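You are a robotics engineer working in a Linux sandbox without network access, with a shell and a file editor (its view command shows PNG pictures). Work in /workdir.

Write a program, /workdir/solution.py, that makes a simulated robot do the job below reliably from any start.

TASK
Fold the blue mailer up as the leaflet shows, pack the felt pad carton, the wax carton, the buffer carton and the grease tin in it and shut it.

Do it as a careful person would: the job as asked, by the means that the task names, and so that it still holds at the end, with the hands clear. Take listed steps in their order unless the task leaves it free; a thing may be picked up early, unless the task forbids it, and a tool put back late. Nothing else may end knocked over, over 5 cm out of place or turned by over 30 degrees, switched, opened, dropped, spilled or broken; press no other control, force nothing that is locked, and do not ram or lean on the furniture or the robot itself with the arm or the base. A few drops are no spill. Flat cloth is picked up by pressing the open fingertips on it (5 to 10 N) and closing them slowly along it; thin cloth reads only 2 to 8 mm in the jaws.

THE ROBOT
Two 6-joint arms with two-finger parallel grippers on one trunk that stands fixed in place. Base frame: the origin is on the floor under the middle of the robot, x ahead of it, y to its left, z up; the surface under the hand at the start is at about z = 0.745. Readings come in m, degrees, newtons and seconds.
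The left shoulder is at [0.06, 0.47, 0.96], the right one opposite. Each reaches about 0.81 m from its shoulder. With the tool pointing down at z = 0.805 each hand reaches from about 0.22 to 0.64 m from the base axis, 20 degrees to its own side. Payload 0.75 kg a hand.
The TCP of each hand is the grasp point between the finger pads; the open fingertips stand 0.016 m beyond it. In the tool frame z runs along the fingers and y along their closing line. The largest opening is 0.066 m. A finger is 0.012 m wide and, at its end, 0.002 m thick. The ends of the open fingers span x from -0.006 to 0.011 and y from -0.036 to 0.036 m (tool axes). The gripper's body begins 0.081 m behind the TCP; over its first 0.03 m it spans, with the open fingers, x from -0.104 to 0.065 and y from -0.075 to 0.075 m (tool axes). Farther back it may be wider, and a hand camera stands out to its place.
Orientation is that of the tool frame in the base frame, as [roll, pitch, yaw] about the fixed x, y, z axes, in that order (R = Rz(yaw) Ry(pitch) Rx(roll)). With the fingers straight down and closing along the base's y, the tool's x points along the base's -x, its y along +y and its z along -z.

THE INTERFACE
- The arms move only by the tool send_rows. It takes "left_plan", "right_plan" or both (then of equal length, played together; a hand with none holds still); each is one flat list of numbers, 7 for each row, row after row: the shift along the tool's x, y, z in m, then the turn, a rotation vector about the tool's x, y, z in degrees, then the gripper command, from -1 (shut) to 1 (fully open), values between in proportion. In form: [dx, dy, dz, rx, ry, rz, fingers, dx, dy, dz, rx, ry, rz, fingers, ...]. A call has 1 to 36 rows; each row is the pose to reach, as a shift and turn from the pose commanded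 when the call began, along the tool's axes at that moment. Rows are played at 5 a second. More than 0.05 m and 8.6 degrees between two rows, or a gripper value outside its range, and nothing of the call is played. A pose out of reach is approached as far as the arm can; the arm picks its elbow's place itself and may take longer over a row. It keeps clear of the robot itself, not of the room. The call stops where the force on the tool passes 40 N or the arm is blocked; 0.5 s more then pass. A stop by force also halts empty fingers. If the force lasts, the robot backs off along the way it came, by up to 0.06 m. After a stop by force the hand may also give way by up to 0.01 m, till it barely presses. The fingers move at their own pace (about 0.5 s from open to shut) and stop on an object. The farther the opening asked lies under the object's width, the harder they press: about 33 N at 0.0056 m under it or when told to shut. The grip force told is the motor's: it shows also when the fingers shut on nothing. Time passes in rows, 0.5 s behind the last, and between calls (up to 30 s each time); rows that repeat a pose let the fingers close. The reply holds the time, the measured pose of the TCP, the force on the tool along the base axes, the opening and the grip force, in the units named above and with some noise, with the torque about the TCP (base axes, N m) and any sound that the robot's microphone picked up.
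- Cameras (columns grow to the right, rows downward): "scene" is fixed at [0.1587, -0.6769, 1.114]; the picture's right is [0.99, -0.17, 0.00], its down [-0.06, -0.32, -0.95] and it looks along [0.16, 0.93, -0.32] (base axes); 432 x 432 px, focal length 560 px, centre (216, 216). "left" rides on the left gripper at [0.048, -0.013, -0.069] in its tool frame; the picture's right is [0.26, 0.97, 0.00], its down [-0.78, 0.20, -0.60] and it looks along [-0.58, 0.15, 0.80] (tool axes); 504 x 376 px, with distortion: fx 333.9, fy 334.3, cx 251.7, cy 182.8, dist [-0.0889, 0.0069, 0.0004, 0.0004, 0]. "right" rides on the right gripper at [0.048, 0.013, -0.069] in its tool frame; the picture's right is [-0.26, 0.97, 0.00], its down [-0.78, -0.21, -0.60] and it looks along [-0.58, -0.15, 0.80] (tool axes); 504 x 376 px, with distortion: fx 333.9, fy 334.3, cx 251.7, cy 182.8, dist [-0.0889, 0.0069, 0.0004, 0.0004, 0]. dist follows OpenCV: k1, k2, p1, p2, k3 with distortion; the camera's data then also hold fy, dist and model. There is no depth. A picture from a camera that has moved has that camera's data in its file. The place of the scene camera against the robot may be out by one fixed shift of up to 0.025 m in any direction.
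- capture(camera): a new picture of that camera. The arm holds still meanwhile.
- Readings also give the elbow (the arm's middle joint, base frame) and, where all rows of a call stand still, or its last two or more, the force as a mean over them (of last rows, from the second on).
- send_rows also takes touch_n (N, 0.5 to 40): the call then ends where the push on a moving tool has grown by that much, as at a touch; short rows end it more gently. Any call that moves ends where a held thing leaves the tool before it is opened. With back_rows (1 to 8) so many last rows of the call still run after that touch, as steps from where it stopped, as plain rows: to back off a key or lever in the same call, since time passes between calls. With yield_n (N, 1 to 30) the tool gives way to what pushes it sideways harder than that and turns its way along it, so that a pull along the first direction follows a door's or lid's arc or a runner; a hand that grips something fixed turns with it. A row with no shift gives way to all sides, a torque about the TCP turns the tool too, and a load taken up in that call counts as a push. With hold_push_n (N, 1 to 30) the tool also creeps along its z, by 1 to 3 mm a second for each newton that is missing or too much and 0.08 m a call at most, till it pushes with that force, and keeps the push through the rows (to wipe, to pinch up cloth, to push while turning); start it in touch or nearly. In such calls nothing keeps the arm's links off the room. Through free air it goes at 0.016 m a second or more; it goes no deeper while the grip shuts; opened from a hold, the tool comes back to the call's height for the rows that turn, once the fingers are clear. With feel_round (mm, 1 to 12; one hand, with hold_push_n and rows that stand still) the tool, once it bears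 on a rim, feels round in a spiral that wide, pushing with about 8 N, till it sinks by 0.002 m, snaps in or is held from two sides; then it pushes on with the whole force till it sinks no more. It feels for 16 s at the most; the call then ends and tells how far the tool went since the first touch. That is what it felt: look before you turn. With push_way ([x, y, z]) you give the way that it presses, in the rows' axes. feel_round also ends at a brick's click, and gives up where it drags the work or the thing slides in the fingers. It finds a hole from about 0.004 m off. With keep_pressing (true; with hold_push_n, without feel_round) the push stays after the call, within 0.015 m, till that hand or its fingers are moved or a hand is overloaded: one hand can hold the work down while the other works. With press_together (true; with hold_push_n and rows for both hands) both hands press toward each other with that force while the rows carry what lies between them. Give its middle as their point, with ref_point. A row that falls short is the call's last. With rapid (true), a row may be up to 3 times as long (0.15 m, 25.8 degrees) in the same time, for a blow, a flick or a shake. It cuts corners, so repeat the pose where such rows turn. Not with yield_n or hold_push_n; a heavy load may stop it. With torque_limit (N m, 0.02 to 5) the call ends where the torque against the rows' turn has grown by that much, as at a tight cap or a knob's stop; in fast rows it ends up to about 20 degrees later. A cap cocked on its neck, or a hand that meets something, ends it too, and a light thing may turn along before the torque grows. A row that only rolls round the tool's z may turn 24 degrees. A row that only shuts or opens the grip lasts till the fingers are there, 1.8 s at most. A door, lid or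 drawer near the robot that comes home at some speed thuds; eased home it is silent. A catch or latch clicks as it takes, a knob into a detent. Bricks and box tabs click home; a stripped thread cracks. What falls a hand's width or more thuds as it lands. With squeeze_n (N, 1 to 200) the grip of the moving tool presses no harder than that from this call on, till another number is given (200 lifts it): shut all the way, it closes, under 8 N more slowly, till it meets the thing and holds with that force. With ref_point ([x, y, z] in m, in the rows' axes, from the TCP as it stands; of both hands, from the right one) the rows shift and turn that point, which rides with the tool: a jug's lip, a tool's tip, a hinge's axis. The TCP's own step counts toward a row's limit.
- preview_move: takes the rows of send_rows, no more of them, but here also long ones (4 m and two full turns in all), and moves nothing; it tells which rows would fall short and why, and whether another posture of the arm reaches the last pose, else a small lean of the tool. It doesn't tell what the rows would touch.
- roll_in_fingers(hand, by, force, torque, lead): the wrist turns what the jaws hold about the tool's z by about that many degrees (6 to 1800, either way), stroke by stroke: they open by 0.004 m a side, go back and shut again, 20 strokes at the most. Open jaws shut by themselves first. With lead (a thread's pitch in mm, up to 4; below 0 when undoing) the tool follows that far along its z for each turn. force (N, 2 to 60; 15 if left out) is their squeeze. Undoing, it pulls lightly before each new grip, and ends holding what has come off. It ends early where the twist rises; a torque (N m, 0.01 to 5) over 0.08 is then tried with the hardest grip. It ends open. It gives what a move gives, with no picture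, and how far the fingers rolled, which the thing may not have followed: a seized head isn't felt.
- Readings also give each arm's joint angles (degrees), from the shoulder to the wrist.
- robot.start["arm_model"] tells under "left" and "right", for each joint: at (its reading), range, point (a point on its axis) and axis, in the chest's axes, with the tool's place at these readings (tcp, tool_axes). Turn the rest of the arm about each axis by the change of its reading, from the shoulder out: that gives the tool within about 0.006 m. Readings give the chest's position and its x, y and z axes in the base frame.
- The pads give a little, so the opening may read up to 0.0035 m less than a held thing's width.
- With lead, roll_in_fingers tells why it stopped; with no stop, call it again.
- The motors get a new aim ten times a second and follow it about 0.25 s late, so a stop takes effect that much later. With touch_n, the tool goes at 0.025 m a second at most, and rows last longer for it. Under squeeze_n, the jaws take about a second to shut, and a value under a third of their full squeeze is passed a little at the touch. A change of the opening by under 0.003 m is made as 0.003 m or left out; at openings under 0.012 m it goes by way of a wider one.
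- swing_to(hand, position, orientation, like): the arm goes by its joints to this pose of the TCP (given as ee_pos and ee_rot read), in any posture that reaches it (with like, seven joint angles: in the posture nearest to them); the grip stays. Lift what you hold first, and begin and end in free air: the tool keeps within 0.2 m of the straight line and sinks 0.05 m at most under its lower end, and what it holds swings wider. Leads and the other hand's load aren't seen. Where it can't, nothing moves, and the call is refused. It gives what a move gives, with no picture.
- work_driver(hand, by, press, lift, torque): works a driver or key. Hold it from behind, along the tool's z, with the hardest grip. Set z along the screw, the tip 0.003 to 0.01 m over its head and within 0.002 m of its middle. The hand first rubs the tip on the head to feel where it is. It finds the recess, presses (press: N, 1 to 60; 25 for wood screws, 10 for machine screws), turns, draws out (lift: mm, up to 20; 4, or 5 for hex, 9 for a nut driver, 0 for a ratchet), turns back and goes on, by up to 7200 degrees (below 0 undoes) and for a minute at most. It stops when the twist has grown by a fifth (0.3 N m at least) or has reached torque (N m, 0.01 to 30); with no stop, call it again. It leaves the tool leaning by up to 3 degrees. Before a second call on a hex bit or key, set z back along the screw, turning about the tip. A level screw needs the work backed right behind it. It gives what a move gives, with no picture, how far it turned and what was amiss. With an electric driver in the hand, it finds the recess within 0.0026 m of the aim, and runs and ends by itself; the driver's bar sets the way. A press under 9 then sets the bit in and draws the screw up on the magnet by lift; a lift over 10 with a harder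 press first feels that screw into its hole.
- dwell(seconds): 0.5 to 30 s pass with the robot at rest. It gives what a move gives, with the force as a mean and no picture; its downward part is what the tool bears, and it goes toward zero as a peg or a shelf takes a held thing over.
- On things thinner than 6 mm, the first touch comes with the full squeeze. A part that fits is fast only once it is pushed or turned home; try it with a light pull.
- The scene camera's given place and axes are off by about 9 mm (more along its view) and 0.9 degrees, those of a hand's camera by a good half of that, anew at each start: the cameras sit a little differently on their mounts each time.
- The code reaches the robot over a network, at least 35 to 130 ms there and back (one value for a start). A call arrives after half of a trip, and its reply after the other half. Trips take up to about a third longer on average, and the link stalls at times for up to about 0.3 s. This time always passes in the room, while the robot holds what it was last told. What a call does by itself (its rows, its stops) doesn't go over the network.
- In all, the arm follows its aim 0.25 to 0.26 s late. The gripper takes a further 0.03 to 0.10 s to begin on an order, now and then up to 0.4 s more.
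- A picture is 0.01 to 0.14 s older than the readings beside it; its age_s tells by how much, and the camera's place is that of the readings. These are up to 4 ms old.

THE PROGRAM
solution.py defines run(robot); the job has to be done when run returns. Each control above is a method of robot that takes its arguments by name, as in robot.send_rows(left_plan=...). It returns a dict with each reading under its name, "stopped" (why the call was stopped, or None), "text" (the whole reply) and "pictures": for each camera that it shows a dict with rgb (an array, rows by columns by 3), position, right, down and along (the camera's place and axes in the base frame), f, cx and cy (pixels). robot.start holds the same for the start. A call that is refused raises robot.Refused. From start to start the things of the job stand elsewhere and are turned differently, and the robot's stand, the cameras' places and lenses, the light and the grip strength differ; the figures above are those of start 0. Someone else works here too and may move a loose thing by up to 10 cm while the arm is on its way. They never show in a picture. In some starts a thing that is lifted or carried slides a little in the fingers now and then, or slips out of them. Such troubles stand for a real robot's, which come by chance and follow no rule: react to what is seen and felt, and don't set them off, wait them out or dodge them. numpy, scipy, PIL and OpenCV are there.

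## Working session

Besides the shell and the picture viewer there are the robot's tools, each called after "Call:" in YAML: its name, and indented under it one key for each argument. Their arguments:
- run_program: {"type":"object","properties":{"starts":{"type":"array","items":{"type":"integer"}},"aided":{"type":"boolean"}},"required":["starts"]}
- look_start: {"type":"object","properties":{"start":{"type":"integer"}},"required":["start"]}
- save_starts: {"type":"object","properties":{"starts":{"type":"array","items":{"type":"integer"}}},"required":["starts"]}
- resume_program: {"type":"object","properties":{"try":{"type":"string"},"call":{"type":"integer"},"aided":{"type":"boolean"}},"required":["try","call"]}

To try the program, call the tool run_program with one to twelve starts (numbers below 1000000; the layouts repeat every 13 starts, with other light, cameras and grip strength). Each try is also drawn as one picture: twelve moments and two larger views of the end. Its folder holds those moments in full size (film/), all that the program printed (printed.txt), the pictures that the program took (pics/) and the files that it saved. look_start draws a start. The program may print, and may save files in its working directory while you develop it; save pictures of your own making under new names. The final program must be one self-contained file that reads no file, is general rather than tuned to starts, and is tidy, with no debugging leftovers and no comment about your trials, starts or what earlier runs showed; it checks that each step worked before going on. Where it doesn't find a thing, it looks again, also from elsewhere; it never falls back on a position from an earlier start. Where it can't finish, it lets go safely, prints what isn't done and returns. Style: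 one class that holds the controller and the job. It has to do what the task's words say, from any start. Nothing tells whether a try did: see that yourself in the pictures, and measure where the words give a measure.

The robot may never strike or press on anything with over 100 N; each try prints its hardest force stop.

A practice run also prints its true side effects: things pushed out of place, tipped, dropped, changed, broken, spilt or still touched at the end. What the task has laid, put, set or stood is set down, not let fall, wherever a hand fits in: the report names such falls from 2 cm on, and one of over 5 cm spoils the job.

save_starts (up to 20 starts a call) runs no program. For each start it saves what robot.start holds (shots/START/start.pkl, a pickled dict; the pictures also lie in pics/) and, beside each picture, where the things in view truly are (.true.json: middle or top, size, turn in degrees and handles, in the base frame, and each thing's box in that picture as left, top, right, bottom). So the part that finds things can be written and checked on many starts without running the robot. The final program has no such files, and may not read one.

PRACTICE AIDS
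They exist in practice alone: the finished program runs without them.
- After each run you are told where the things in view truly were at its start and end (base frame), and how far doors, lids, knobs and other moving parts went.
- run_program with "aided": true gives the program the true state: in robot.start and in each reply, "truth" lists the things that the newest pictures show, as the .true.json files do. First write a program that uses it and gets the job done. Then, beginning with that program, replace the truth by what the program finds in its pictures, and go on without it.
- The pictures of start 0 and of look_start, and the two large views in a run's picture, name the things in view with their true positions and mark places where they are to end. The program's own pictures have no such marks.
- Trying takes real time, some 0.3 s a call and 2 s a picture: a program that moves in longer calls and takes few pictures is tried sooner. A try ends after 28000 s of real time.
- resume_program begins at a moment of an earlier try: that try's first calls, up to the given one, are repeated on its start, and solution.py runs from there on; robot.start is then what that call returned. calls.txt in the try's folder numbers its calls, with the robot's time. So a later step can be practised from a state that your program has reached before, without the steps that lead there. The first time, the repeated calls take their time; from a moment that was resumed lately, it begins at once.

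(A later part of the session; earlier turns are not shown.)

View /tmp/left.png

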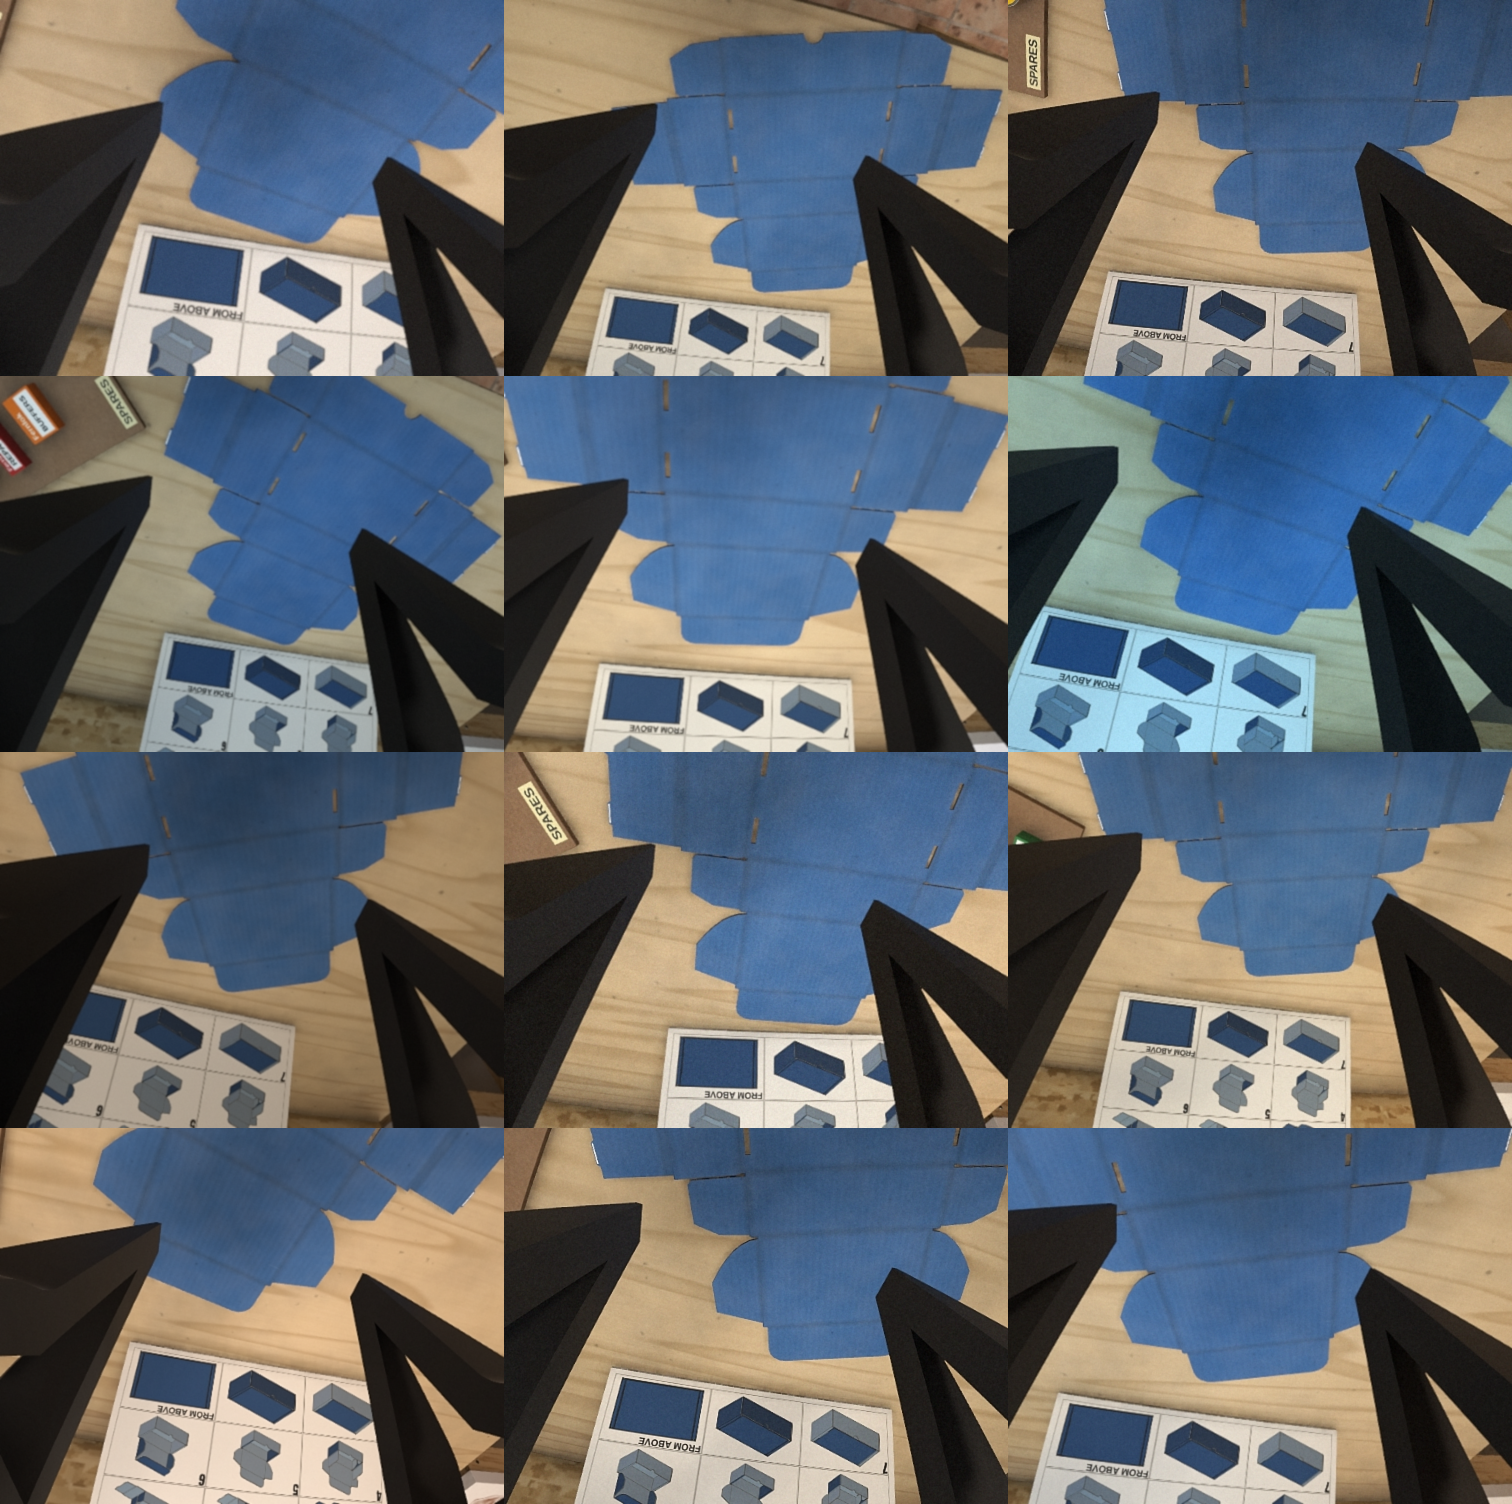

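```bash
cd /workdir; cat > solution.py <<'EOF'
import numpy as np, json, pickle
from scipy.spatial.transform import Rotation as Rot
def RPY(r): return Rot.from_euler('xyz', r, degrees=True).as_matrix()
def run(robot):
    s=robot.start
    print(json.dumps(s.get('truth'))[:200])
    print([m for m in dir(robot) if not m.startswith('_')])
    cmd={h:[np.array(s[h+'_ee_pos']),RPY(s[h+'_ee_rot'])] for h in ('left','right')}
    def go(h,p,R,g=1):
        p0,R0=cmd[h]
        d=R0.T@(np.array(p)-p0); rv=Rot.from_matrix(R0.T@R).as_rotvec(degrees=True)
        n=int(max(np.linalg.norm(d)/0.03,np.linalg.norm(rv)/7,1))+1
        rows=[]
        for i in range(1,n+1): rows+=[*(d*i/n),*(rv*i/n),g]
        rows+=rows[-7:]*2
        r=robot.send_rows(**{h+'_plan':[float(x) for x in rows]})
        cmd[h]=[np.array(p),R]
        print('go',h,p,Rot.from_matrix(R).as_euler('xyz',degrees=True).round(1));print(r['text']); print(list(r.keys()), list(r['pictures'].keys()))
        return r
    D=RPY([180,0,180])
    def Ry(a): return Rot.from_euler('y',a,degrees=True).as_matrix()
    def Rz(a): return Rot.from_euler('z',a,degrees=True).as_matrix()
    out=[]
    def cap(h):
        r=robot.capture(camera=h); out.append(r); print(r['text'][:200])
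    go('right',[0.3,-0.3,1.0],D)
    for p,R in [([0.30,0.25,1.1],Ry(20)@D),([0.35,0.25,1.1],Ry(35)@D),([0.45,0.28,1.02],Ry(-10)@D),([0.52,0.28,0.98],Ry(-15)@D),([0.56,0.23,1.0],Ry(-15)@D),([0.56,0.35,1.0],Ry(-15)@D),([0.54,0.35,0.92],Ry(-15)@D),([0.54,0.22,0.92],Ry(-15)@D),([0.36,0.3,1.05],Ry(30)@D)]:
        go('left',p,R); cap('left')
    pickle.dump(out,open('caps.pkl','wb'))
EOF
```

```text
(no output)
```

Call:
run_program:
  starts: [0]
  aided: true

```text
start 0: the program ran to its end; ended at 20 s after 19 calls; force stops 0; side effects: none; picture: runs/002_start0/film.png
truly, at the start (base frame, m): blue mailer middle [0.284, 0.305, 0.746], turned -96.0 degrees; felt pad carton middle [0.331, -0.221, 0.763], turned 160.0 degrees; blue mailer inside top [0.288, 0.305, 0.748], turned -96.0 degrees; wax carton middle [0.354, -0.157, 0.763], turned 160.0 degrees; buffer carton middle [0.376, -0.095, 0.763], turned 160.0 degrees; grease tin middle [0.361, -0.015, 0.763], turned 160.0 degrees; spares board middle [0.364, -0.129, 0.749], turned 160.0 degrees; blue mailer right back ear middle [0.362, 0.168, 0.746], turned to 0.0 degrees (shut 90.0, open 0.0); blue mailer back wall middle [0.377, 0.295, 0.746], turned to -0.0 degrees (shut 90.0, open 0.0); blue mailer right outer wall middle [0.269, 0.17, 0.746], turned to 0.0 degrees (shut 90.0, open 0.0); blue mailer right lid wing middle [0.457, 0.169, 0.746], turned to 0.0 degrees (shut 90.0, open 0.0); blue mailer right wall top middle [0.265, 0.134, 0.746], turned to 0.0 degrees (shut 90.0, open 0.0); blue mailer right inner wall middle [0.261, 0.099, 0.746], turned to 0.0 degrees (shut 90.0, open 0.0); blue mailer lid middle [0.469, 0.284, 0.746], turned to -0.0 degrees (shut 90.0, open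 0.0); blue mailer right front ear middle [0.177, 0.189, 0.746], turned to -0.0 degrees (shut 90.0, open 0.0); blue mailer front wall middle [0.19, 0.315, 0.746], turned to 0.0 degrees (shut 90.0, open 0.0)
truly, at the end (base frame, m): blue mailer middle [0.284, 0.305, 0.746], turned -96.0 degrees; felt pad carton middle [0.331, -0.221, 0.763], turned 160.0 degrees; blue mailer inside top [0.288, 0.305, 0.748], turned -96.0 degrees; wax carton middle [0.354, -0.157, 0.763], turned 160.0 degrees; buffer carton middle [0.376, -0.095, 0.763], turned 160.0 degrees; grease tin middle [0.361, -0.015, 0.763], turned 160.0 degrees; blue mailer back wall middle [0.377, 0.295, 0.746], turned to -0.0 degrees (shut 90.0, open 0.0); spares board middle [0.364, -0.129, 0.749], turned 160.0 degrees; blue mailer lid middle [0.469, 0.284, 0.746], turned to -0.0 degrees (shut 90.0, open 0.0); blue mailer right back ear middle [0.362, 0.168, 0.746], turned to 0.0 degrees (shut 90.0, open 0.0); blue mailer left back ear middle [0.39, 0.421, 0.746], turned to 0.0 degrees (shut 90.0, open 0.0); blue mailer right outer wall middle [0.269, 0.17, 0.746], turned to 0.0 degrees (shut 90.0, open 0.0); blue mailer left outer wall middle [0.299, 0.44, 0.746], turned to 0.0 degrees (shut 90.0, open 0.0); blue mailer right lid wing middle [0.457, 0.169, 0.746], turned to 0.0 degrees (shut 90.0, open 0.0); blue mailer left lid wing middle [0.483, 0.4, 0.746], turned to 0.0 degrees (shut 90.0, open 0.0); blue mailer front wall middle [0.19, 0.315, 0.746], turned to 0.0 degrees (shut 90.0, open 0.0)
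truly, parts that move: blue mailer right back ear turns from 90 (shut) to 0 (open) degrees: 0 at the start, 0 to 0 on the way, 0 at the end; blue mailer back wall turns from 90 (shut) to 0 (open) degrees: -0 at the start, -0 to -0 on the way, -0 at the end; blue mailer right outer wall turns from 90 (shut) to 0 (open) degrees: 0 at the start, 0 to 0 on the way, 0 at the end; blue mailer right lid wing turns from 90 (shut) to 0 (open) degrees: 0 at the start, 0 to 0 on the way, 0 at the end; blue mailer right wall top turns from 90 (shut) to 0 (open) degrees: 0 at the start, 0 to 0 on the way, 0 at the end; blue mailer right inner wall turns from 90 (shut) to 0 (open) degrees: 0 at the start, 0 to 0 on the way, 0 at the end; blue mailer lid turns from 90 (shut) to 0 (open) degrees: -0 at the start, -0 to -0 on the way, -0 at the end; blue mailer right front ear turns from 90 (shut) to 0 (open) degrees: -0 at the start, -0 to -0 on the way, -0 at the end
79.9, 16.9, 179.9]
left_force: [-9.7, 5.3, -1.7]
left_mean force: [-9.29, 5.43, -1.29]
left_moment: [-0.07, -0.06, -0.11]
left_width: 0.0659
left_finger_force: 0.1
left_joint angles: [30.4, 28.9, 0.0, 75.3, -9.5, 61.4, 33.7]
left_elbow: [0.2302, 0.3701, 1.1939]
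right_ee_pos: [0.2992, -0.2998, 0.9976]
right_ee_rot: [179.6, -0.2, 179.8]
right_force: [2.4, 2.7, -0.3]
right_mean force: [2.96, 3.11, 0.35]
right_moment: [0.03, -0.04, -0.08]
right_width: 0.0659
right_finger_force: 0.1
right_joint angles: [35.1, -11.0, 0.0, 114.2, 0.5, 76.8, 35.1]
right_elbow: [0.061, -0.469, 1.2659]
left joints allow a turn about the tool's z of: [210.0, -140.0]
chest position: [0.0, 0.0001, 0.9599]
chest axes: [[1.0, 0.0, 0.0], [0.0, 1.0, 0.0], [0.0, 0.0, 1.0]]
['stopped', 'text', 'time_s', 'left_ee_pos', 'left_ee_rot', 'left_force', 'left_mean force', 'left_moment', 'left_width', 'left_finger_force', 'left_joint angles', 'left_elbow', 'right_ee_pos', 'right_ee_rot', 'right_force', 'right_mean force', 'right_moment', 'right_width', 'right_finger_force', 'right_joint angles', 'right_elbow', "left joints allow a turn about the tool's z of", 'chest position', 'chest axes', 'truth', 'pictures'] []
taken
go left [0.36, 0.3, 1.05] [180. -30. 180.]
time_s: 19.7
left_ee_pos: [0.3584, 0.2993, 1.0451]
left_ee_rot: [-179.9, -27.7, 180.0]
left_force: [8.8, -5.1, 1.7]
left_mean force: [8.98, -5.08, 2.14]
left_moment: [0.07, -0.14, 0.14]
left_width: 0.0659
left_finger_force: 0.1
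left_joint angles: [23.6, 13.3, 0.0, 79.7, 11.7, 112.2, 25.6]
left_elbow: [0.177, 0.4191, 1.2379]
right_ee_pos: [0.2991, -0.2999, 0.9976]
right_ee_rot: [179.6, -0.2, 179.8]
right_force: [2.7, 2.7, -0.5]
right_mean force: [3.11, 2.64, -0.13]
right_moment: [-0.05, -0.03, -0.1]
right_width: 0.0659
right_finger_force: 0.1
right_joint angles: [35.1, -11.0, 0.0, 114.2, 0.5, 76.8, 35.1]
right_elbow: [0.061, -0.469, 1.2659]
left joints allow a turn about the tool's z of: [200.0, -150.0]
chest position: [0.0, 0.0001, 0.9599]
chest axes: [[1.0, 0.0, 0.0], [0.0, 1.0, 0.0], [0.0, 0.0, 1.0]]
['stopped', 'text', 'time_s', 'left_ee_pos', 'left_ee_rot', 'left_force', 'left_mean force', 'left_moment', 'left_width', 'left_finger_force', 'left_joint angles', 'left_elbow', 'right_ee_pos', 'right_ee_rot', 'right_force', 'right_mean force', 'right_moment', 'right_width', 'right_finger_force', 'right_joint angles', 'right_elbow', "left joints allow a turn about the tool's z of", 'chest position', 'chest axes', 'truth', 'pictures'] []
taken
```

```bash
cd /workdir; ls runs/002_start0 runs/002_start0/*/; cat runs/002_start0/calls.txt | cut -c1-200 | head -8; head -3 runs/002_start0/printed.txt | cut -c1-600; grep -A2 "^go" runs/002_start0/printed.txt | grep -v time; python3 -c "
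import cv2,numpy as np,glob
f=sorted(glob.glob('runs/002_start0/pics/*left.png'))[-9:]
ims=[cv2.imread(x)[::-1,::-1] for x in f]
cv2.imwrite('/tmp/a.png',np.vstack([np.hstack(ims[r*3:r*3+3]) for r in range(3)]))
"
```

```text
runs/002_start0:
calls.txt
caps.pkl
film
film.png
pics
printed.txt
solution.py

runs/002_start0/film/:
00_0s.png
01_0s.png
02_6s.png
03_6s.png
04_6s.png
05_12s.png
06_12s.png
07_17s.png
08_17s.png
09_17s.png
10_20s.png
11_20s.png

runs/002_start0/pics/:
000_left.json
000_left.png
000_right.json
000_right.png
000_scene.json
000_scene.png
003_left.json
003_left.png
006_left.json
006_left.png
008_left.json
008_left.png
010_left.json
010_left.png
013_left.json
013_left.png
015_left.json
015_left.png
017_left.json
017_left.png
020_left.json
020_left.png
022_left.json
022_left.png
1 2.8 s send_rows
2 4.7 s send_rows
3 4.8 s capture
4 6.0 s send_rows
5 6.0 s capture
6 8.4 s send_rows
7 8.4 s capture
8 10.0 s send_rows
[{"name": "blue mailer", "centre": [0.284, 0.305, 0.746], "size": [0.206, 0.123, 0.003], "yaw": -96.0, "tilt": 0, "foot_top_z": [0.745, 0.748]}, {"name": "felt pad carton", "centre": [0.331, -0.221, 0
['Refused', 'start']
go right [0.3, -0.3, 1.0] [180.   0. 180.]
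go right [0.3, -0.3, 1.0] [180.   0. 180.]
left_ee_pos: [0.3607, 0.2107, 0.973]
--
go left [0.3, 0.25, 1.1] [180. -20. 180.]
left_ee_pos: [0.2995, 0.2494, 1.0935]
--
go left [0.35, 0.25, 1.1] [180. -35. 180.]
left_ee_pos: [0.3406, 0.2497, 1.0999]
--
go left [0.45, 0.28, 1.02] [180.  10. 180.]
left_ee_pos: [0.4463, 0.2772, 1.021]
--
go left [0.52, 0.28, 0.98] [180.  15. 180.]
left_ee_pos: [0.5135, 0.2801, 0.9868]
--
go left [0.56, 0.23, 1.0] [180.  15. 180.]
left_ee_pos: [0.5569, 0.2324, 1.0088]
--
go left [0.56, 0.35, 1.0] [180.  15. 180.]
left_ee_pos: [0.5565, 0.3488, 1.0006]
--
go left [0.54, 0.35, 0.92] [180.  15. 180.]
left_ee_pos: [0.5405, 0.3513, 0.9284]
--
go left [0.54, 0.22, 0.92] [180.  15. 180.]
left_ee_pos: [0.5389, 0.2225, 0.9286]
--
go left [0.36, 0.3, 1.05] [180. -30. 180.]
left_ee_pos: [0.3584, 0.2993, 1.0451]
```

View /tmp/a.png

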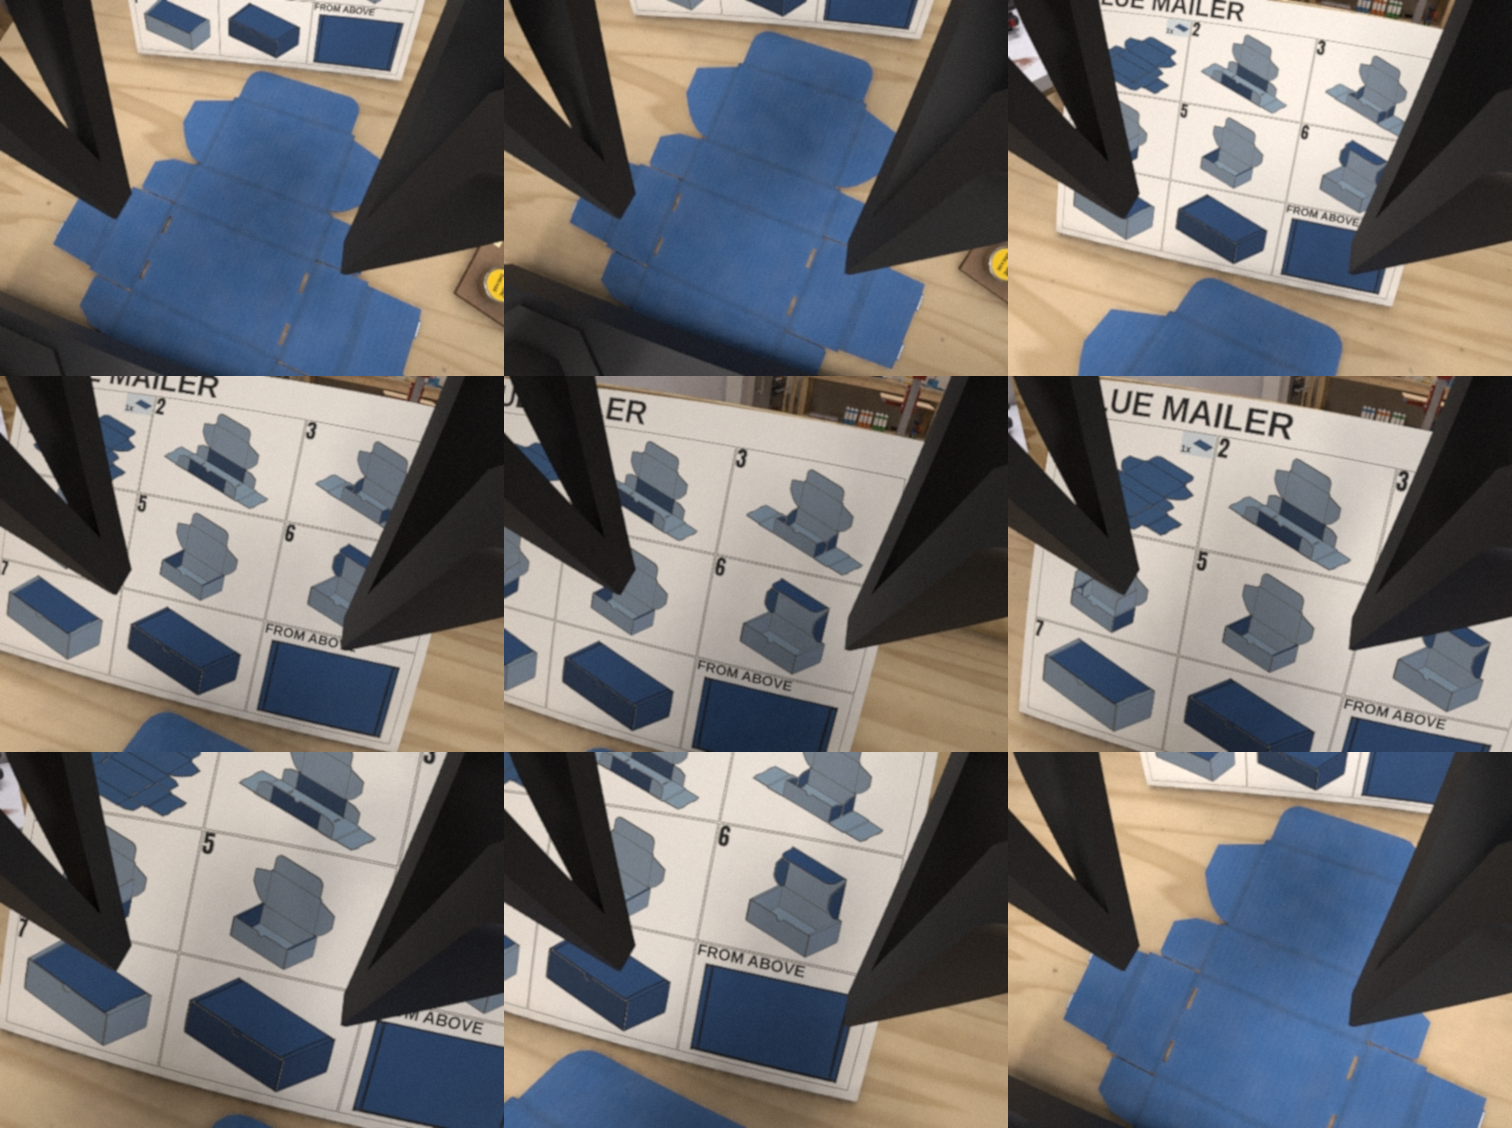

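```bash
cd /workdir; python3 -c "
import cv2,numpy as np,glob
f=sorted(glob.glob('runs/002_start0/pics/*left.png'))[-9:]
ims=[cv2.imread(x)[::-1,::-1] for x in f]
def c(i,x,y,w=150,h=120): return cv2.resize(ims[i][y:y+h,x:x+w],None,fx=3.4,fy=3.4,interpolation=cv2.INTER_CUBIC)
a=[c(5,210,70),c(4,230,80),c(5,30,160),c(6,210,95),c(7,220,90),c(6,10,180),c(6,180,220,150),c(7,190,205,150),c(6,230,0)]
cv2.imwrite('/tmp/a.png',np.vstack([np.hstack(a[r*3:r*3+3]) for r in range(3)]))
"
python3 - <<'EOF'
import json,pickle,numpy as np,glob,collections
acc=collections.defaultdict(list)
def add(T):
    T={t['name']:t for t in T}
    return T
sets=[]
for i in range(13):
    T={}
    for c in ['scene','left','right']:
        T.update(add(json.load(open(f'shots/{i}/pics/000_{c}.true.json'))['things']))
    sets.append(T)
T={}
for r in pickle.load(open('runs/002_start0/caps.pkl','rb')): T.update(add(r['truth']))
sets.append(T)
for T in sets:
    m=T['blue mailer']; c=np.array(m['centre'])
    # yaw from pivots
    a=np.radians(m['yaw']+90)
    R=np.array([[np.cos(a),-np.sin(a),0],[np.sin(a),np.cos(a),0],[0,0,1]])
    for n,t in T.items():
        if 'mailer' in n:
            for k in ('centre','pivot','top'):
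                if k in t: acc[n,k].append(R.T@(np.array(t[k])-c))
            if 'handles' in t: acc[n,'h'].append(R.T@(np.array(t['handles'][0])-c))
for k in sorted(acc): print(k,len(acc[k]),(np.mean(acc[k],0)*1000).round(1),(np.std(acc[k],0)*1000).round(1))
EOF
```

```text
('blue mailer', 'centre') 14 [0. 0. 0.] [0. 0. 0.]
('blue mailer back wall', 'centre') 14 [94.1 -0.   0. ] [0.3 0.6 0. ]
('blue mailer back wall', 'pivot') 14 [61.6  0.   0. ] [0.4 0.5 0. ]
('blue mailer front wall', 'centre') 13 [-93.9   0.1   0. ] [0.4 0.4 0. ]
('blue mailer front wall', 'pivot') 13 [-61.4   0.2   0. ] [0.4 0.3 0. ]
('blue mailer inside', 'top') 14 [4.1 0.  2. ] [0.3 0.4 0. ]
('blue mailer left back ear', 'centre') 4 [ 92.7 127.5   0. ] [0.6 0.9 0. ]
('blue mailer left back ear', 'h') 4 [ 88.6 149.9   0. ] [0.4 0.6 0. ]
('blue mailer left back ear', 'pivot') 4 [ 94.7 100.1   0. ] [0.6 0.6 0. ]
('blue mailer left front ear', 'centre') 7 [-92.7 127.5   0. ] [0.7 0.5 0. ]
('blue mailer left front ear', 'h') 7 [-88.9 149.5   0. ] [0.7 0.6 0. ]
('blue mailer left front ear', 'pivot') 7 [-94.7  99.6   0. ] [0.4 0.6 0. ]
('blue mailer left lid wing', 'centre') 2 [187.4 115.8   0. ] [0.5 0.6 0. ]
('blue mailer left lid wing', 'h') 2 [200.4 139.7   0. ] [0.2 1.  0. ]
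('blue mailer left lid wing', 'pivot') 2 [185.2  91.7   0. ] [0.3 0.8 0. ]
('blue mailer left outer wall', 'centre') 9 [-1.00e-01  1.36e+02  0.00e+00] [0.6 0.3 0. ]
('blue mailer left outer wall', 'pivot') 9 [-1.000e-01  1.035e+02  0.000e+00] [0.6 0.2 0. ]
('blue mailer lid', 'centre') 6 [186.5  -0.5   0. ] [0.3 0.8 0. ]
('blue mailer lid', 'pivot') 6 [126.3  -0.3   0. ] [0.4 0.5 0. ]
('blue mailer right back ear', 'centre') 12 [  92.4 -127.7    0. ] [0.8 0.7 0. ]
('blue mailer right back ear', 'h') 12 [  88.3 -149.5    0. ] [1.  0.5 0. ]
('blue mailer right back ear', 'pivot') 12 [ 94.6 -99.9   0. ] [0.7 0.7 0. ]
('blue mailer right front ear', 'centre') 13 [ -92.9 -127.3    0. ] [0.9 0.4 0. ]
('blue mailer right front ear', 'h') 13 [ -88.8 -149.4    0. ] [1.  0.6 0. ]
('blue mailer right front ear', 'pivot') 13 [-94.8 -99.9   0. ] [0.9 0.4 0. ]
('blue mailer right inner wall', 'centre') 14 [ 1.000e-01 -2.071e+02  0.000e+00] [1.2 0.3 0. ]
('blue mailer right inner wall', 'h') 14 [ 1.000e-01 -2.313e+02  0.000e+00] [1.4 0.3 0. ]
('blue mailer right inner wall', 'pivot') 14 [-1.000e-01 -1.749e+02  0.000e+00] [1.2 0.4 0. ]
('blue mailer right lid wing', 'centre') 8 [ 187.  -116.3    0. ] [0.8 0.9 0. ]
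('blue mailer right lid wing', 'h') 8 [ 199.8 -140.1    0. ] [0.9 1.1 0. ]
('blue mailer right lid wing', 'pivot') 8 [184.7 -92.3   0. ] [0.7 1.2 0. ]
('blue mailer right outer wall', 'centre') 14 [ 1.000e-01 -1.359e+02  0.000e+00] [0.8 0.4 0. ]
('blue mailer right outer wall', 'pivot') 14 [-1.000e-01 -1.034e+02  0.000e+00] [0.9 0.4 0. ]
('blue mailer right wall top', 'centre') 13 [  -0.  -171.8    0. ] [1.1 0.3 0. ]
('blue mailer right wall top', 'pivot') 13 [-1.000e-01 -1.683e+02  0.000e+00] [1.2 0.4 0. ]
('blue mailer tuck flap', 'centre') 2 [275.3  -0.5   0. ] [0.7 0.8 0. ]
('blue mailer tuck flap', 'h') 2 [296.1  -0.7   0. ] [0.3 1.4 0. ]
('blue mailer tuck flap', 'pivot') 2 [245.9  -0.6   0. ] [0.4 0.8 0. ]
('mailer leaflet', 'centre') 1 [408.5  93.2 132. ] [0. 0. 0.]
```

View /tmp/a.png

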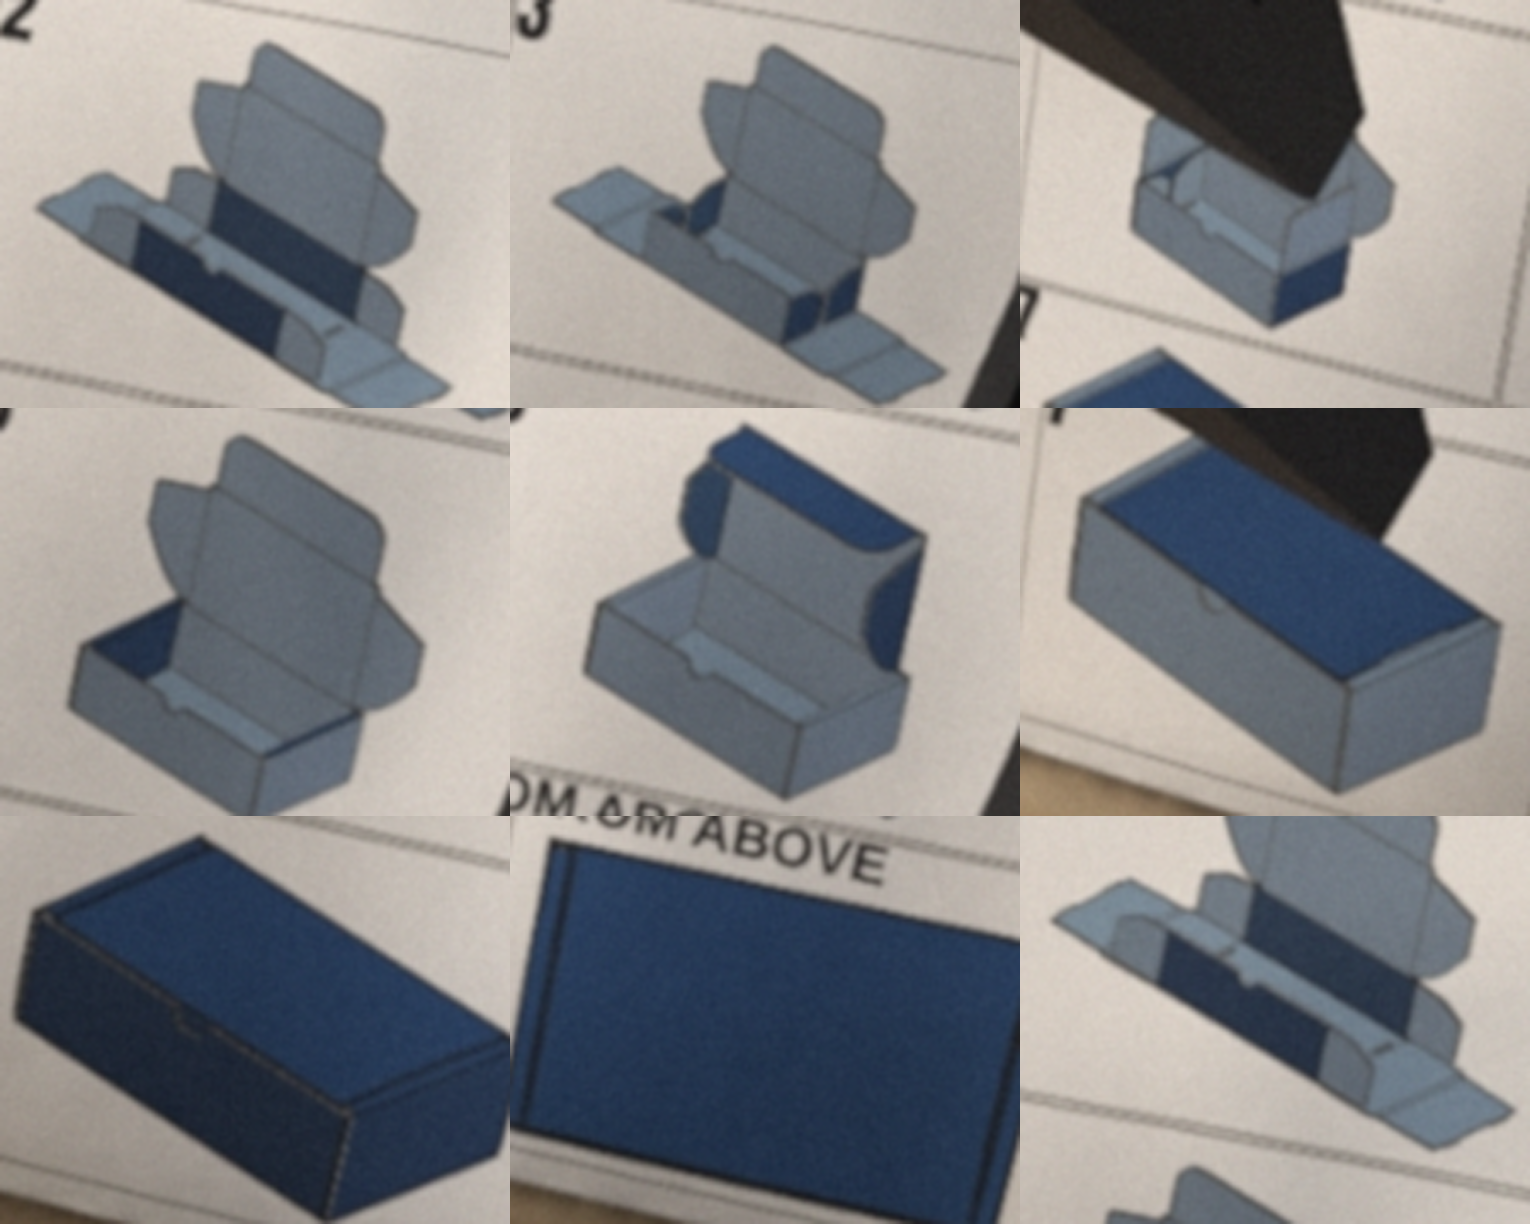

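View /workdir/runs/002_start0/film.png

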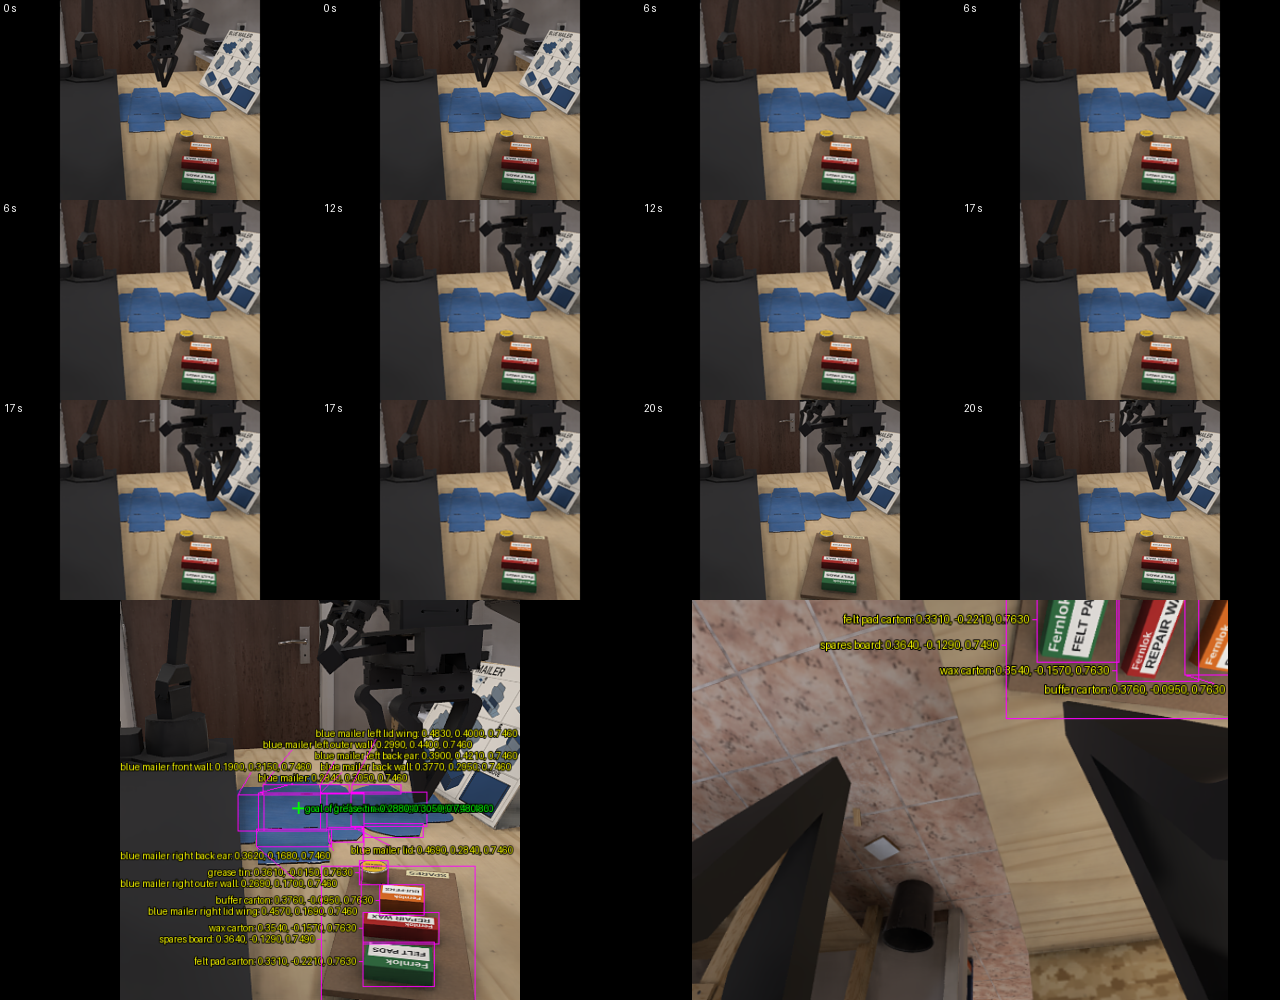

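```bash
cd /workdir; python3 - <<'EOF'
import pickle,cv2
c=pickle.load(open('runs/002_start0/caps.pkl','rb'))
print(c[0].keys()); 
for r in c: print(len(r['truth']),[t['name'].replace('blue mailer','') for t in r['truth']][:30]) if r is c[0] or r is c[4] else 0
print([t for t in c[4]['truth'] if 'leaflet' in t['name']])
print(cv2.imread('runs/002_start0/film/05_12s.png').shape)
EOF
```

```text
dict_keys(['stopped', 'text', 'taken', 'truth', 'pictures'])
16 ['', 'felt pad carton', ' inside', 'wax carton', 'buffer carton', 'grease tin', 'spares board', ' right outer wall', ' back wall', ' right back ear', ' right wall top', ' front wall', ' right front ear', ' right inner wall', ' lid', ' right lid wing']
16 ['', 'felt pad carton', ' inside', 'wax carton', 'buffer carton', 'grease tin', 'mailer leaflet', ' tuck flap', ' lid', ' right lid wing', 'spares board', ' left lid wing', ' back wall', ' right back ear', ' left back ear', ' right outer wall']
[{'name': 'mailer leaflet', 'centre': [0.7, 0.355, 0.878], 'size': [0.42, 0.193, 0.265], 'yaw': -84.0, 'tilt': 0, 'foot_top_z': [0.745, 1.01]}]
(400, 640, 3)
```

```bash
mkdir -p /workdir/dev; cd /workdir; cat > dev/kin.py <<'EOF'
import numpy as np
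from scipy.spatial.transform import Rotation as Rot
def RPY(r): return Rot.from_euler('xyz', r, degrees=True).as_matrix()
def toRPY(R): return Rot.from_matrix(R).as_euler('xyz', degrees=True)
def Rx(a):
    c,s=np.cos(np.radians(a)),np.sin(np.radians(a)); return np.array([[1,0,0],[0,c,-s],[0,s,c]])
def Ry(a):
    c,s=np.cos(np.radians(a)),np.sin(np.radians(a)); return np.array([[c,0,s],[0,1,0],[-s,0,c]])
def Rz(a):
    c,s=np.cos(np.radians(a)),np.sin(np.radians(a)); return np.array([[c,-s,0],[s,c,0],[0,0,1]])
def unit(v): v=np.asarray(v,float); return v/np.linalg.norm(v)
DOWN=np.diag([-1.,1,-1])
TOOL=np.array([[0,0,1.],[0,1,0],[-1,0,0]])
SH={'left':np.array([.06,.47,.96]),'right':np.array([.06,-.47,.96])}
SG={'left':-1,'right':1}
LIM=np.array([[-175,175],[-104,70],[2,178],[-175,175],[-105,126],[-175,175]])
LW=0.2
def fk(h,q,full=False):
    s=SG[h]
    R1=Rz(s*q[0]); R2=R1@Ry(q[1]); e=SH[h]+R2@[.05955,0,.3]
    R3=R2@Ry(q[2]-90); w=e+R3@[.3,0,0]
    R4=R3@Rx(s*q[3]); R5=R4@Ry(q[4]); R6=R5@Rx(s*q[5])
    p=w+R6@[LW,0,0]
    if full: return p,R6@TOOL,e,w,[R1,R2,R3,R4,R5,R6]
    return p,R6@TOOL
def ik(h,p,R,flip=False):
    s=SG[h]; R6=R@TOOL.T; w=p-R6[:,0]*LW-SH[h]
    a=np.degrees(np.arctan2(w[1],w[0])); r=np.hypot(w[0],w[1]); d=np.hypot(r,w[2]); L=np.hypot(.05955,.3)
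    if d>L+.3-1e-4: return None
    el=np.degrees(np.arctan2(w[2],r)); A=np.degrees(np.arccos((L*L+d*d-.09)/(2*L*d))); B=np.degrees(np.arccos((.09+d*d-L*L)/(2*.3*d)))
    q2=np.degrees(np.arctan2(.3,.05955))-(el+A); q3=B-el-q2+90
    M=(Rz(a)@Ry(q2+q3-90)).T@R6
    q5=np.degrees(np.arccos(np.clip(M[0,0],-1,1))); q4=np.degrees(np.arctan2(M[1,0],-M[2,0])); q6=np.degrees(np.arctan2(M[0,1],M[0,2]))
    if flip: q5=-q5; q4=(q4+360)%360-180; q6=(q6+360)%360-180
    return np.array([s*a,q2,q3,s*q4,q5,s*q6])
def q6(r,h): a=r[h+'_joint angles']; return np.array(a[:2]+a[3:],float)
EOF
python3 - <<'EOF'
import sys,pickle; sys.path.insert(0,'dev')
from kin import *
for i in range(4):
    s=pickle.load(open(f'shots/{i}/start.pkl','rb'))
    for h in SH:
        a=s['arm_model'][h]['at']; q=np.array(a[:2]+a[3:]); p,R=fk(h,q)
        print(h,((p-s[h+'_ee_pos'])*1000).round(1),Rot.from_matrix(R.T@RPY(s[h+'_ee_rot'])).as_rotvec(degrees=True).round(2),(ik(h,p,R)-q).round(3), (RPY(s[h+'_ee_rot']).T@(s['pictures'][h]['position']-s[h+'_ee_pos'])).round(4), s['pictures'][h]['f'],s['pictures'][h]['dist'][:2])
EOF
cat > dev/base.py <<'EOF'
import pickle, json
class Dev:
    def __init__(s,robot):
        s.r=robot; s.last=robot.start; s.caps=[]; s.log=[]
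        s.cmd={h:[np.array(s.last[h+'_ee_pos']),RPY(s.last[h+'_ee_rot'])] for h in SH}
        s.g={h:1.0 for h in SH}
    def pose(s,h): return np.array(s.last[h+'_ee_pos']),RPY(s.last[h+'_ee_rot'])
    def swing(s,h,p,R):
        q=ik(h,np.array(p),R)
        r=s.r.swing_to(hand=h,position=[float(x) for x in p],orientation=[float(x) for x in toRPY(R)],like=[float(x) for x in np.insert(q,2,0)])
        s.last=r; s.cmd[h]=[np.array(p,float),R]; return r
    def path(s,ways,step=0.02,turn=5,hold=1,**kw):
        """ways: {hand:[(p,R,g),...]} same count"""
        n=len(next(iter(ways.values()))); rows={h:[] for h in ways}; cur={h:(s.cmd[h][0],s.cmd[h][1],s.g[h]) for h in ways}
        for i in range(n):
            m=1
            for h in ways:
                p,R,g=ways[h][i]; m=max(m,int(np.ceil(np.linalg.norm(p-cur[h][0])/step-1e-6)),int(np.ceil(Rot.from_matrix(cur[h][1].T@R).magnitude()*57.3/turn-1e-6)))
            for h in ways:
                p,R,g=ways[h][i]; p=np.array(p,float); p0,R0,g0=cur[h]; rv=Rot.from_matrix(R0.T@R).as_rotvec()
                if g is None: g=g0
                for k in range(1,m+1): rows[h].append((p0+(p-p0)*k/m,R0@Rot.from_rotvec(rv*k/m).as_matrix(),g0+(g-g0)*k/m))
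                cur[h]=(p,R,g)
        for h in ways: rows[h]+=[rows[h][-1]]*hold
        N=len(next(iter(rows.values())))
        for a in range(0,N,36):
            plan={}
            for h in ways:
                p0,R0=s.cmd[h]; L=[]
                for p,R,g in rows[h][a:a+36]: L+=[*(R0.T@(p-p0)),*Rot.from_matrix(R0.T@R).as_rotvec(degrees=True),g]
                plan[h+'_plan']=[float(x) for x in L]
            r=s.r.send_rows(**plan,**kw); s.last=r
            for h in ways:
                p,R,g=rows[h][a:a+36][-1]; s.cmd[h]=[p,R]; s.g[h]=g
            s.log.append((dict(s.cmd),{k:v for k,v in r.items() if k!='pictures'}))
            if r['stopped']:
                print('STOPPED',r['stopped'])
                for h in ways: s.cmd[h]=list(s.pose(h))
                break
        return r
    def go(s,h,p=None,R=None,g=None,**kw):
        return s.path({h:[(s.cmd[h][0] if p is None else np.array(p,float),s.cmd[h][1] if R is None else R,g)]},**kw)
    def cap(s,c,tag=''):
        r=s.r.capture(camera=c); s.caps.append(dict(cam=c,tag=tag,pic=r['pictures'][c],truth=r.get('truth'),read={k:v for k,v in s.last.items() if k not in('pictures','truth','arm_model')},cmd=dict(s.cmd)))
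        s.truth=r.get('truth'); return r
    def save(s): pickle.dump(s.caps,open('caps.pkl','wb')); pickle.dump(s.log,open('log.pkl','wb'))
    def show(s,h,tag=''):
        p,R=s.pose(h); pc,Rc=s.cmd[h]
        print(tag,h[0],'p',(p*1000).round(1),'err',((p-pc)*1000).round(1),Rot.from_matrix(R@Rc.T).as_rotvec(degrees=True).round(1),'F',s.last.get(h+'_mean force',s.last[h+'_force']),'w',s.last[h+'_width'],ang(s.last.get('truth')))
def ang(T):
    if not T: return ''
    o=''
    for t in T:
        if t['name']=='blue mailer': o+=' M%s %g t%g'%(t['centre'],t['yaw'],t['tilt'])
        if 'now' in t and abs(t['now'])>0.6: o+=' %s=%g'%(''.join(w[0] if w!='lid' else 'L' for w in t['name'].split()[2:]),t['now'])
    return o
def frame(z,x):
    z=unit(z); x=np.array(x,float); x=unit(x-z*(x@z)); return np.column_stack([x,np.cross(z,x),z])
def run(robot):
    d=Dev(robot)
    try: exp(d)
    finally: d.save()
EOF
cat > dev/mk.sh <<'EOF'
#!/bin/bash
cd /workdir; cat dev/kin.py dev/base.py "$@" > solution.py
EOF
chmod +x dev/mk.sh
cat > dev/e1.py <<'EOF'
def exp(d):
    d.swing('left',[0.33,0.2,1.0],DOWN); d.show('left')
    d.swing('right',[0.33,-0.2,1.0],DOWN); d.show('right')
    for g in (1,0,-1):
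        d.path({h:[(*d.cmd[h],g)] for h in SH},hold=4)
        for h in SH: d.cap(h,'g%g'%g)
    # right camera looks at left gripper
    d.go('left',[0.36,0.12,0.90],DOWN,1)
    d.swing('right',[0.36,-0.08,0.99],frame([0,1,-0.75],[0,-1,0]))
    d.go('right',g=1,hold=3)
    for a in (0,45,90,-45,-90):
        d.go('left',[0.36,0.12,0.90],Rz(a)@DOWN,1,hold=2); d.cap('right','side%d'%a)
    for a in (-90,0):
        d.go('left',[0.36,0.12,0.90],Rz(a)@DOWN,-1,hold=3); d.cap('right','shut%d'%a)
    d.go('left',g=1)
EOF
dev/mk.sh dev/e1.py
```

```text
left [-0.2  0.1 -0.3] [ 0.03 -0.05 -0.1 ] [-0. -0.  0. -0.  0. -0.] [ 0.0485 -0.0133 -0.0697] 333.9 [-0.0889  0.0069]
right [-0.2  0.1 -0.2] [ 0.01 -0.03  0.05] [ 0. -0. -0.  0.  0.  0.] [ 0.0474  0.0122 -0.0701] 333.9 [-0.0889  0.0069]
left [-0.2 -0.1 -0.3] [ 0.05 -0.03 -0.09] [ 0.  0. -0. -0.  0.  0.] [ 0.0484 -0.0124 -0.0694] 333.9 [-0.0889  0.0069]
right [-0.1  0.1 -0.5] [-0.01 -0.09  0.02] [ 0.  0.  0. -0. -0.  0.] [ 0.0481  0.0125 -0.0695] 333.9 [-0.0889  0.0069]
left [ 0.   0.1 -0.5] [ 0.01 -0.08 -0.03] [ 0.  0.  0.  0. -0.  0.] [ 0.0484 -0.0127 -0.0696] 333.9 [-0.0889  0.0069]
right [ 0.   0.  -0.2] [-0.01 -0.01 -0.  ] [ 0. -0. -0.  0.  0.  0.] [ 0.0477  0.0121 -0.0699] 333.9 [-0.0889  0.0069]
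left [-0.2  0.  -0.2] [-0.03  0.01 -0.01] [ 0.  0.  0. -0. -0.  0.] [ 0.0484 -0.0121 -0.0698] 333.9 [-0.0889  0.0069]
right [-0.1  0.1 -0.2] [-0.   -0.07  0.04] [ 0. -0.  0. -0. -0.  0.] [ 0.0484  0.0127 -0.0698] 333.9 [-0.0889  0.0069]
```

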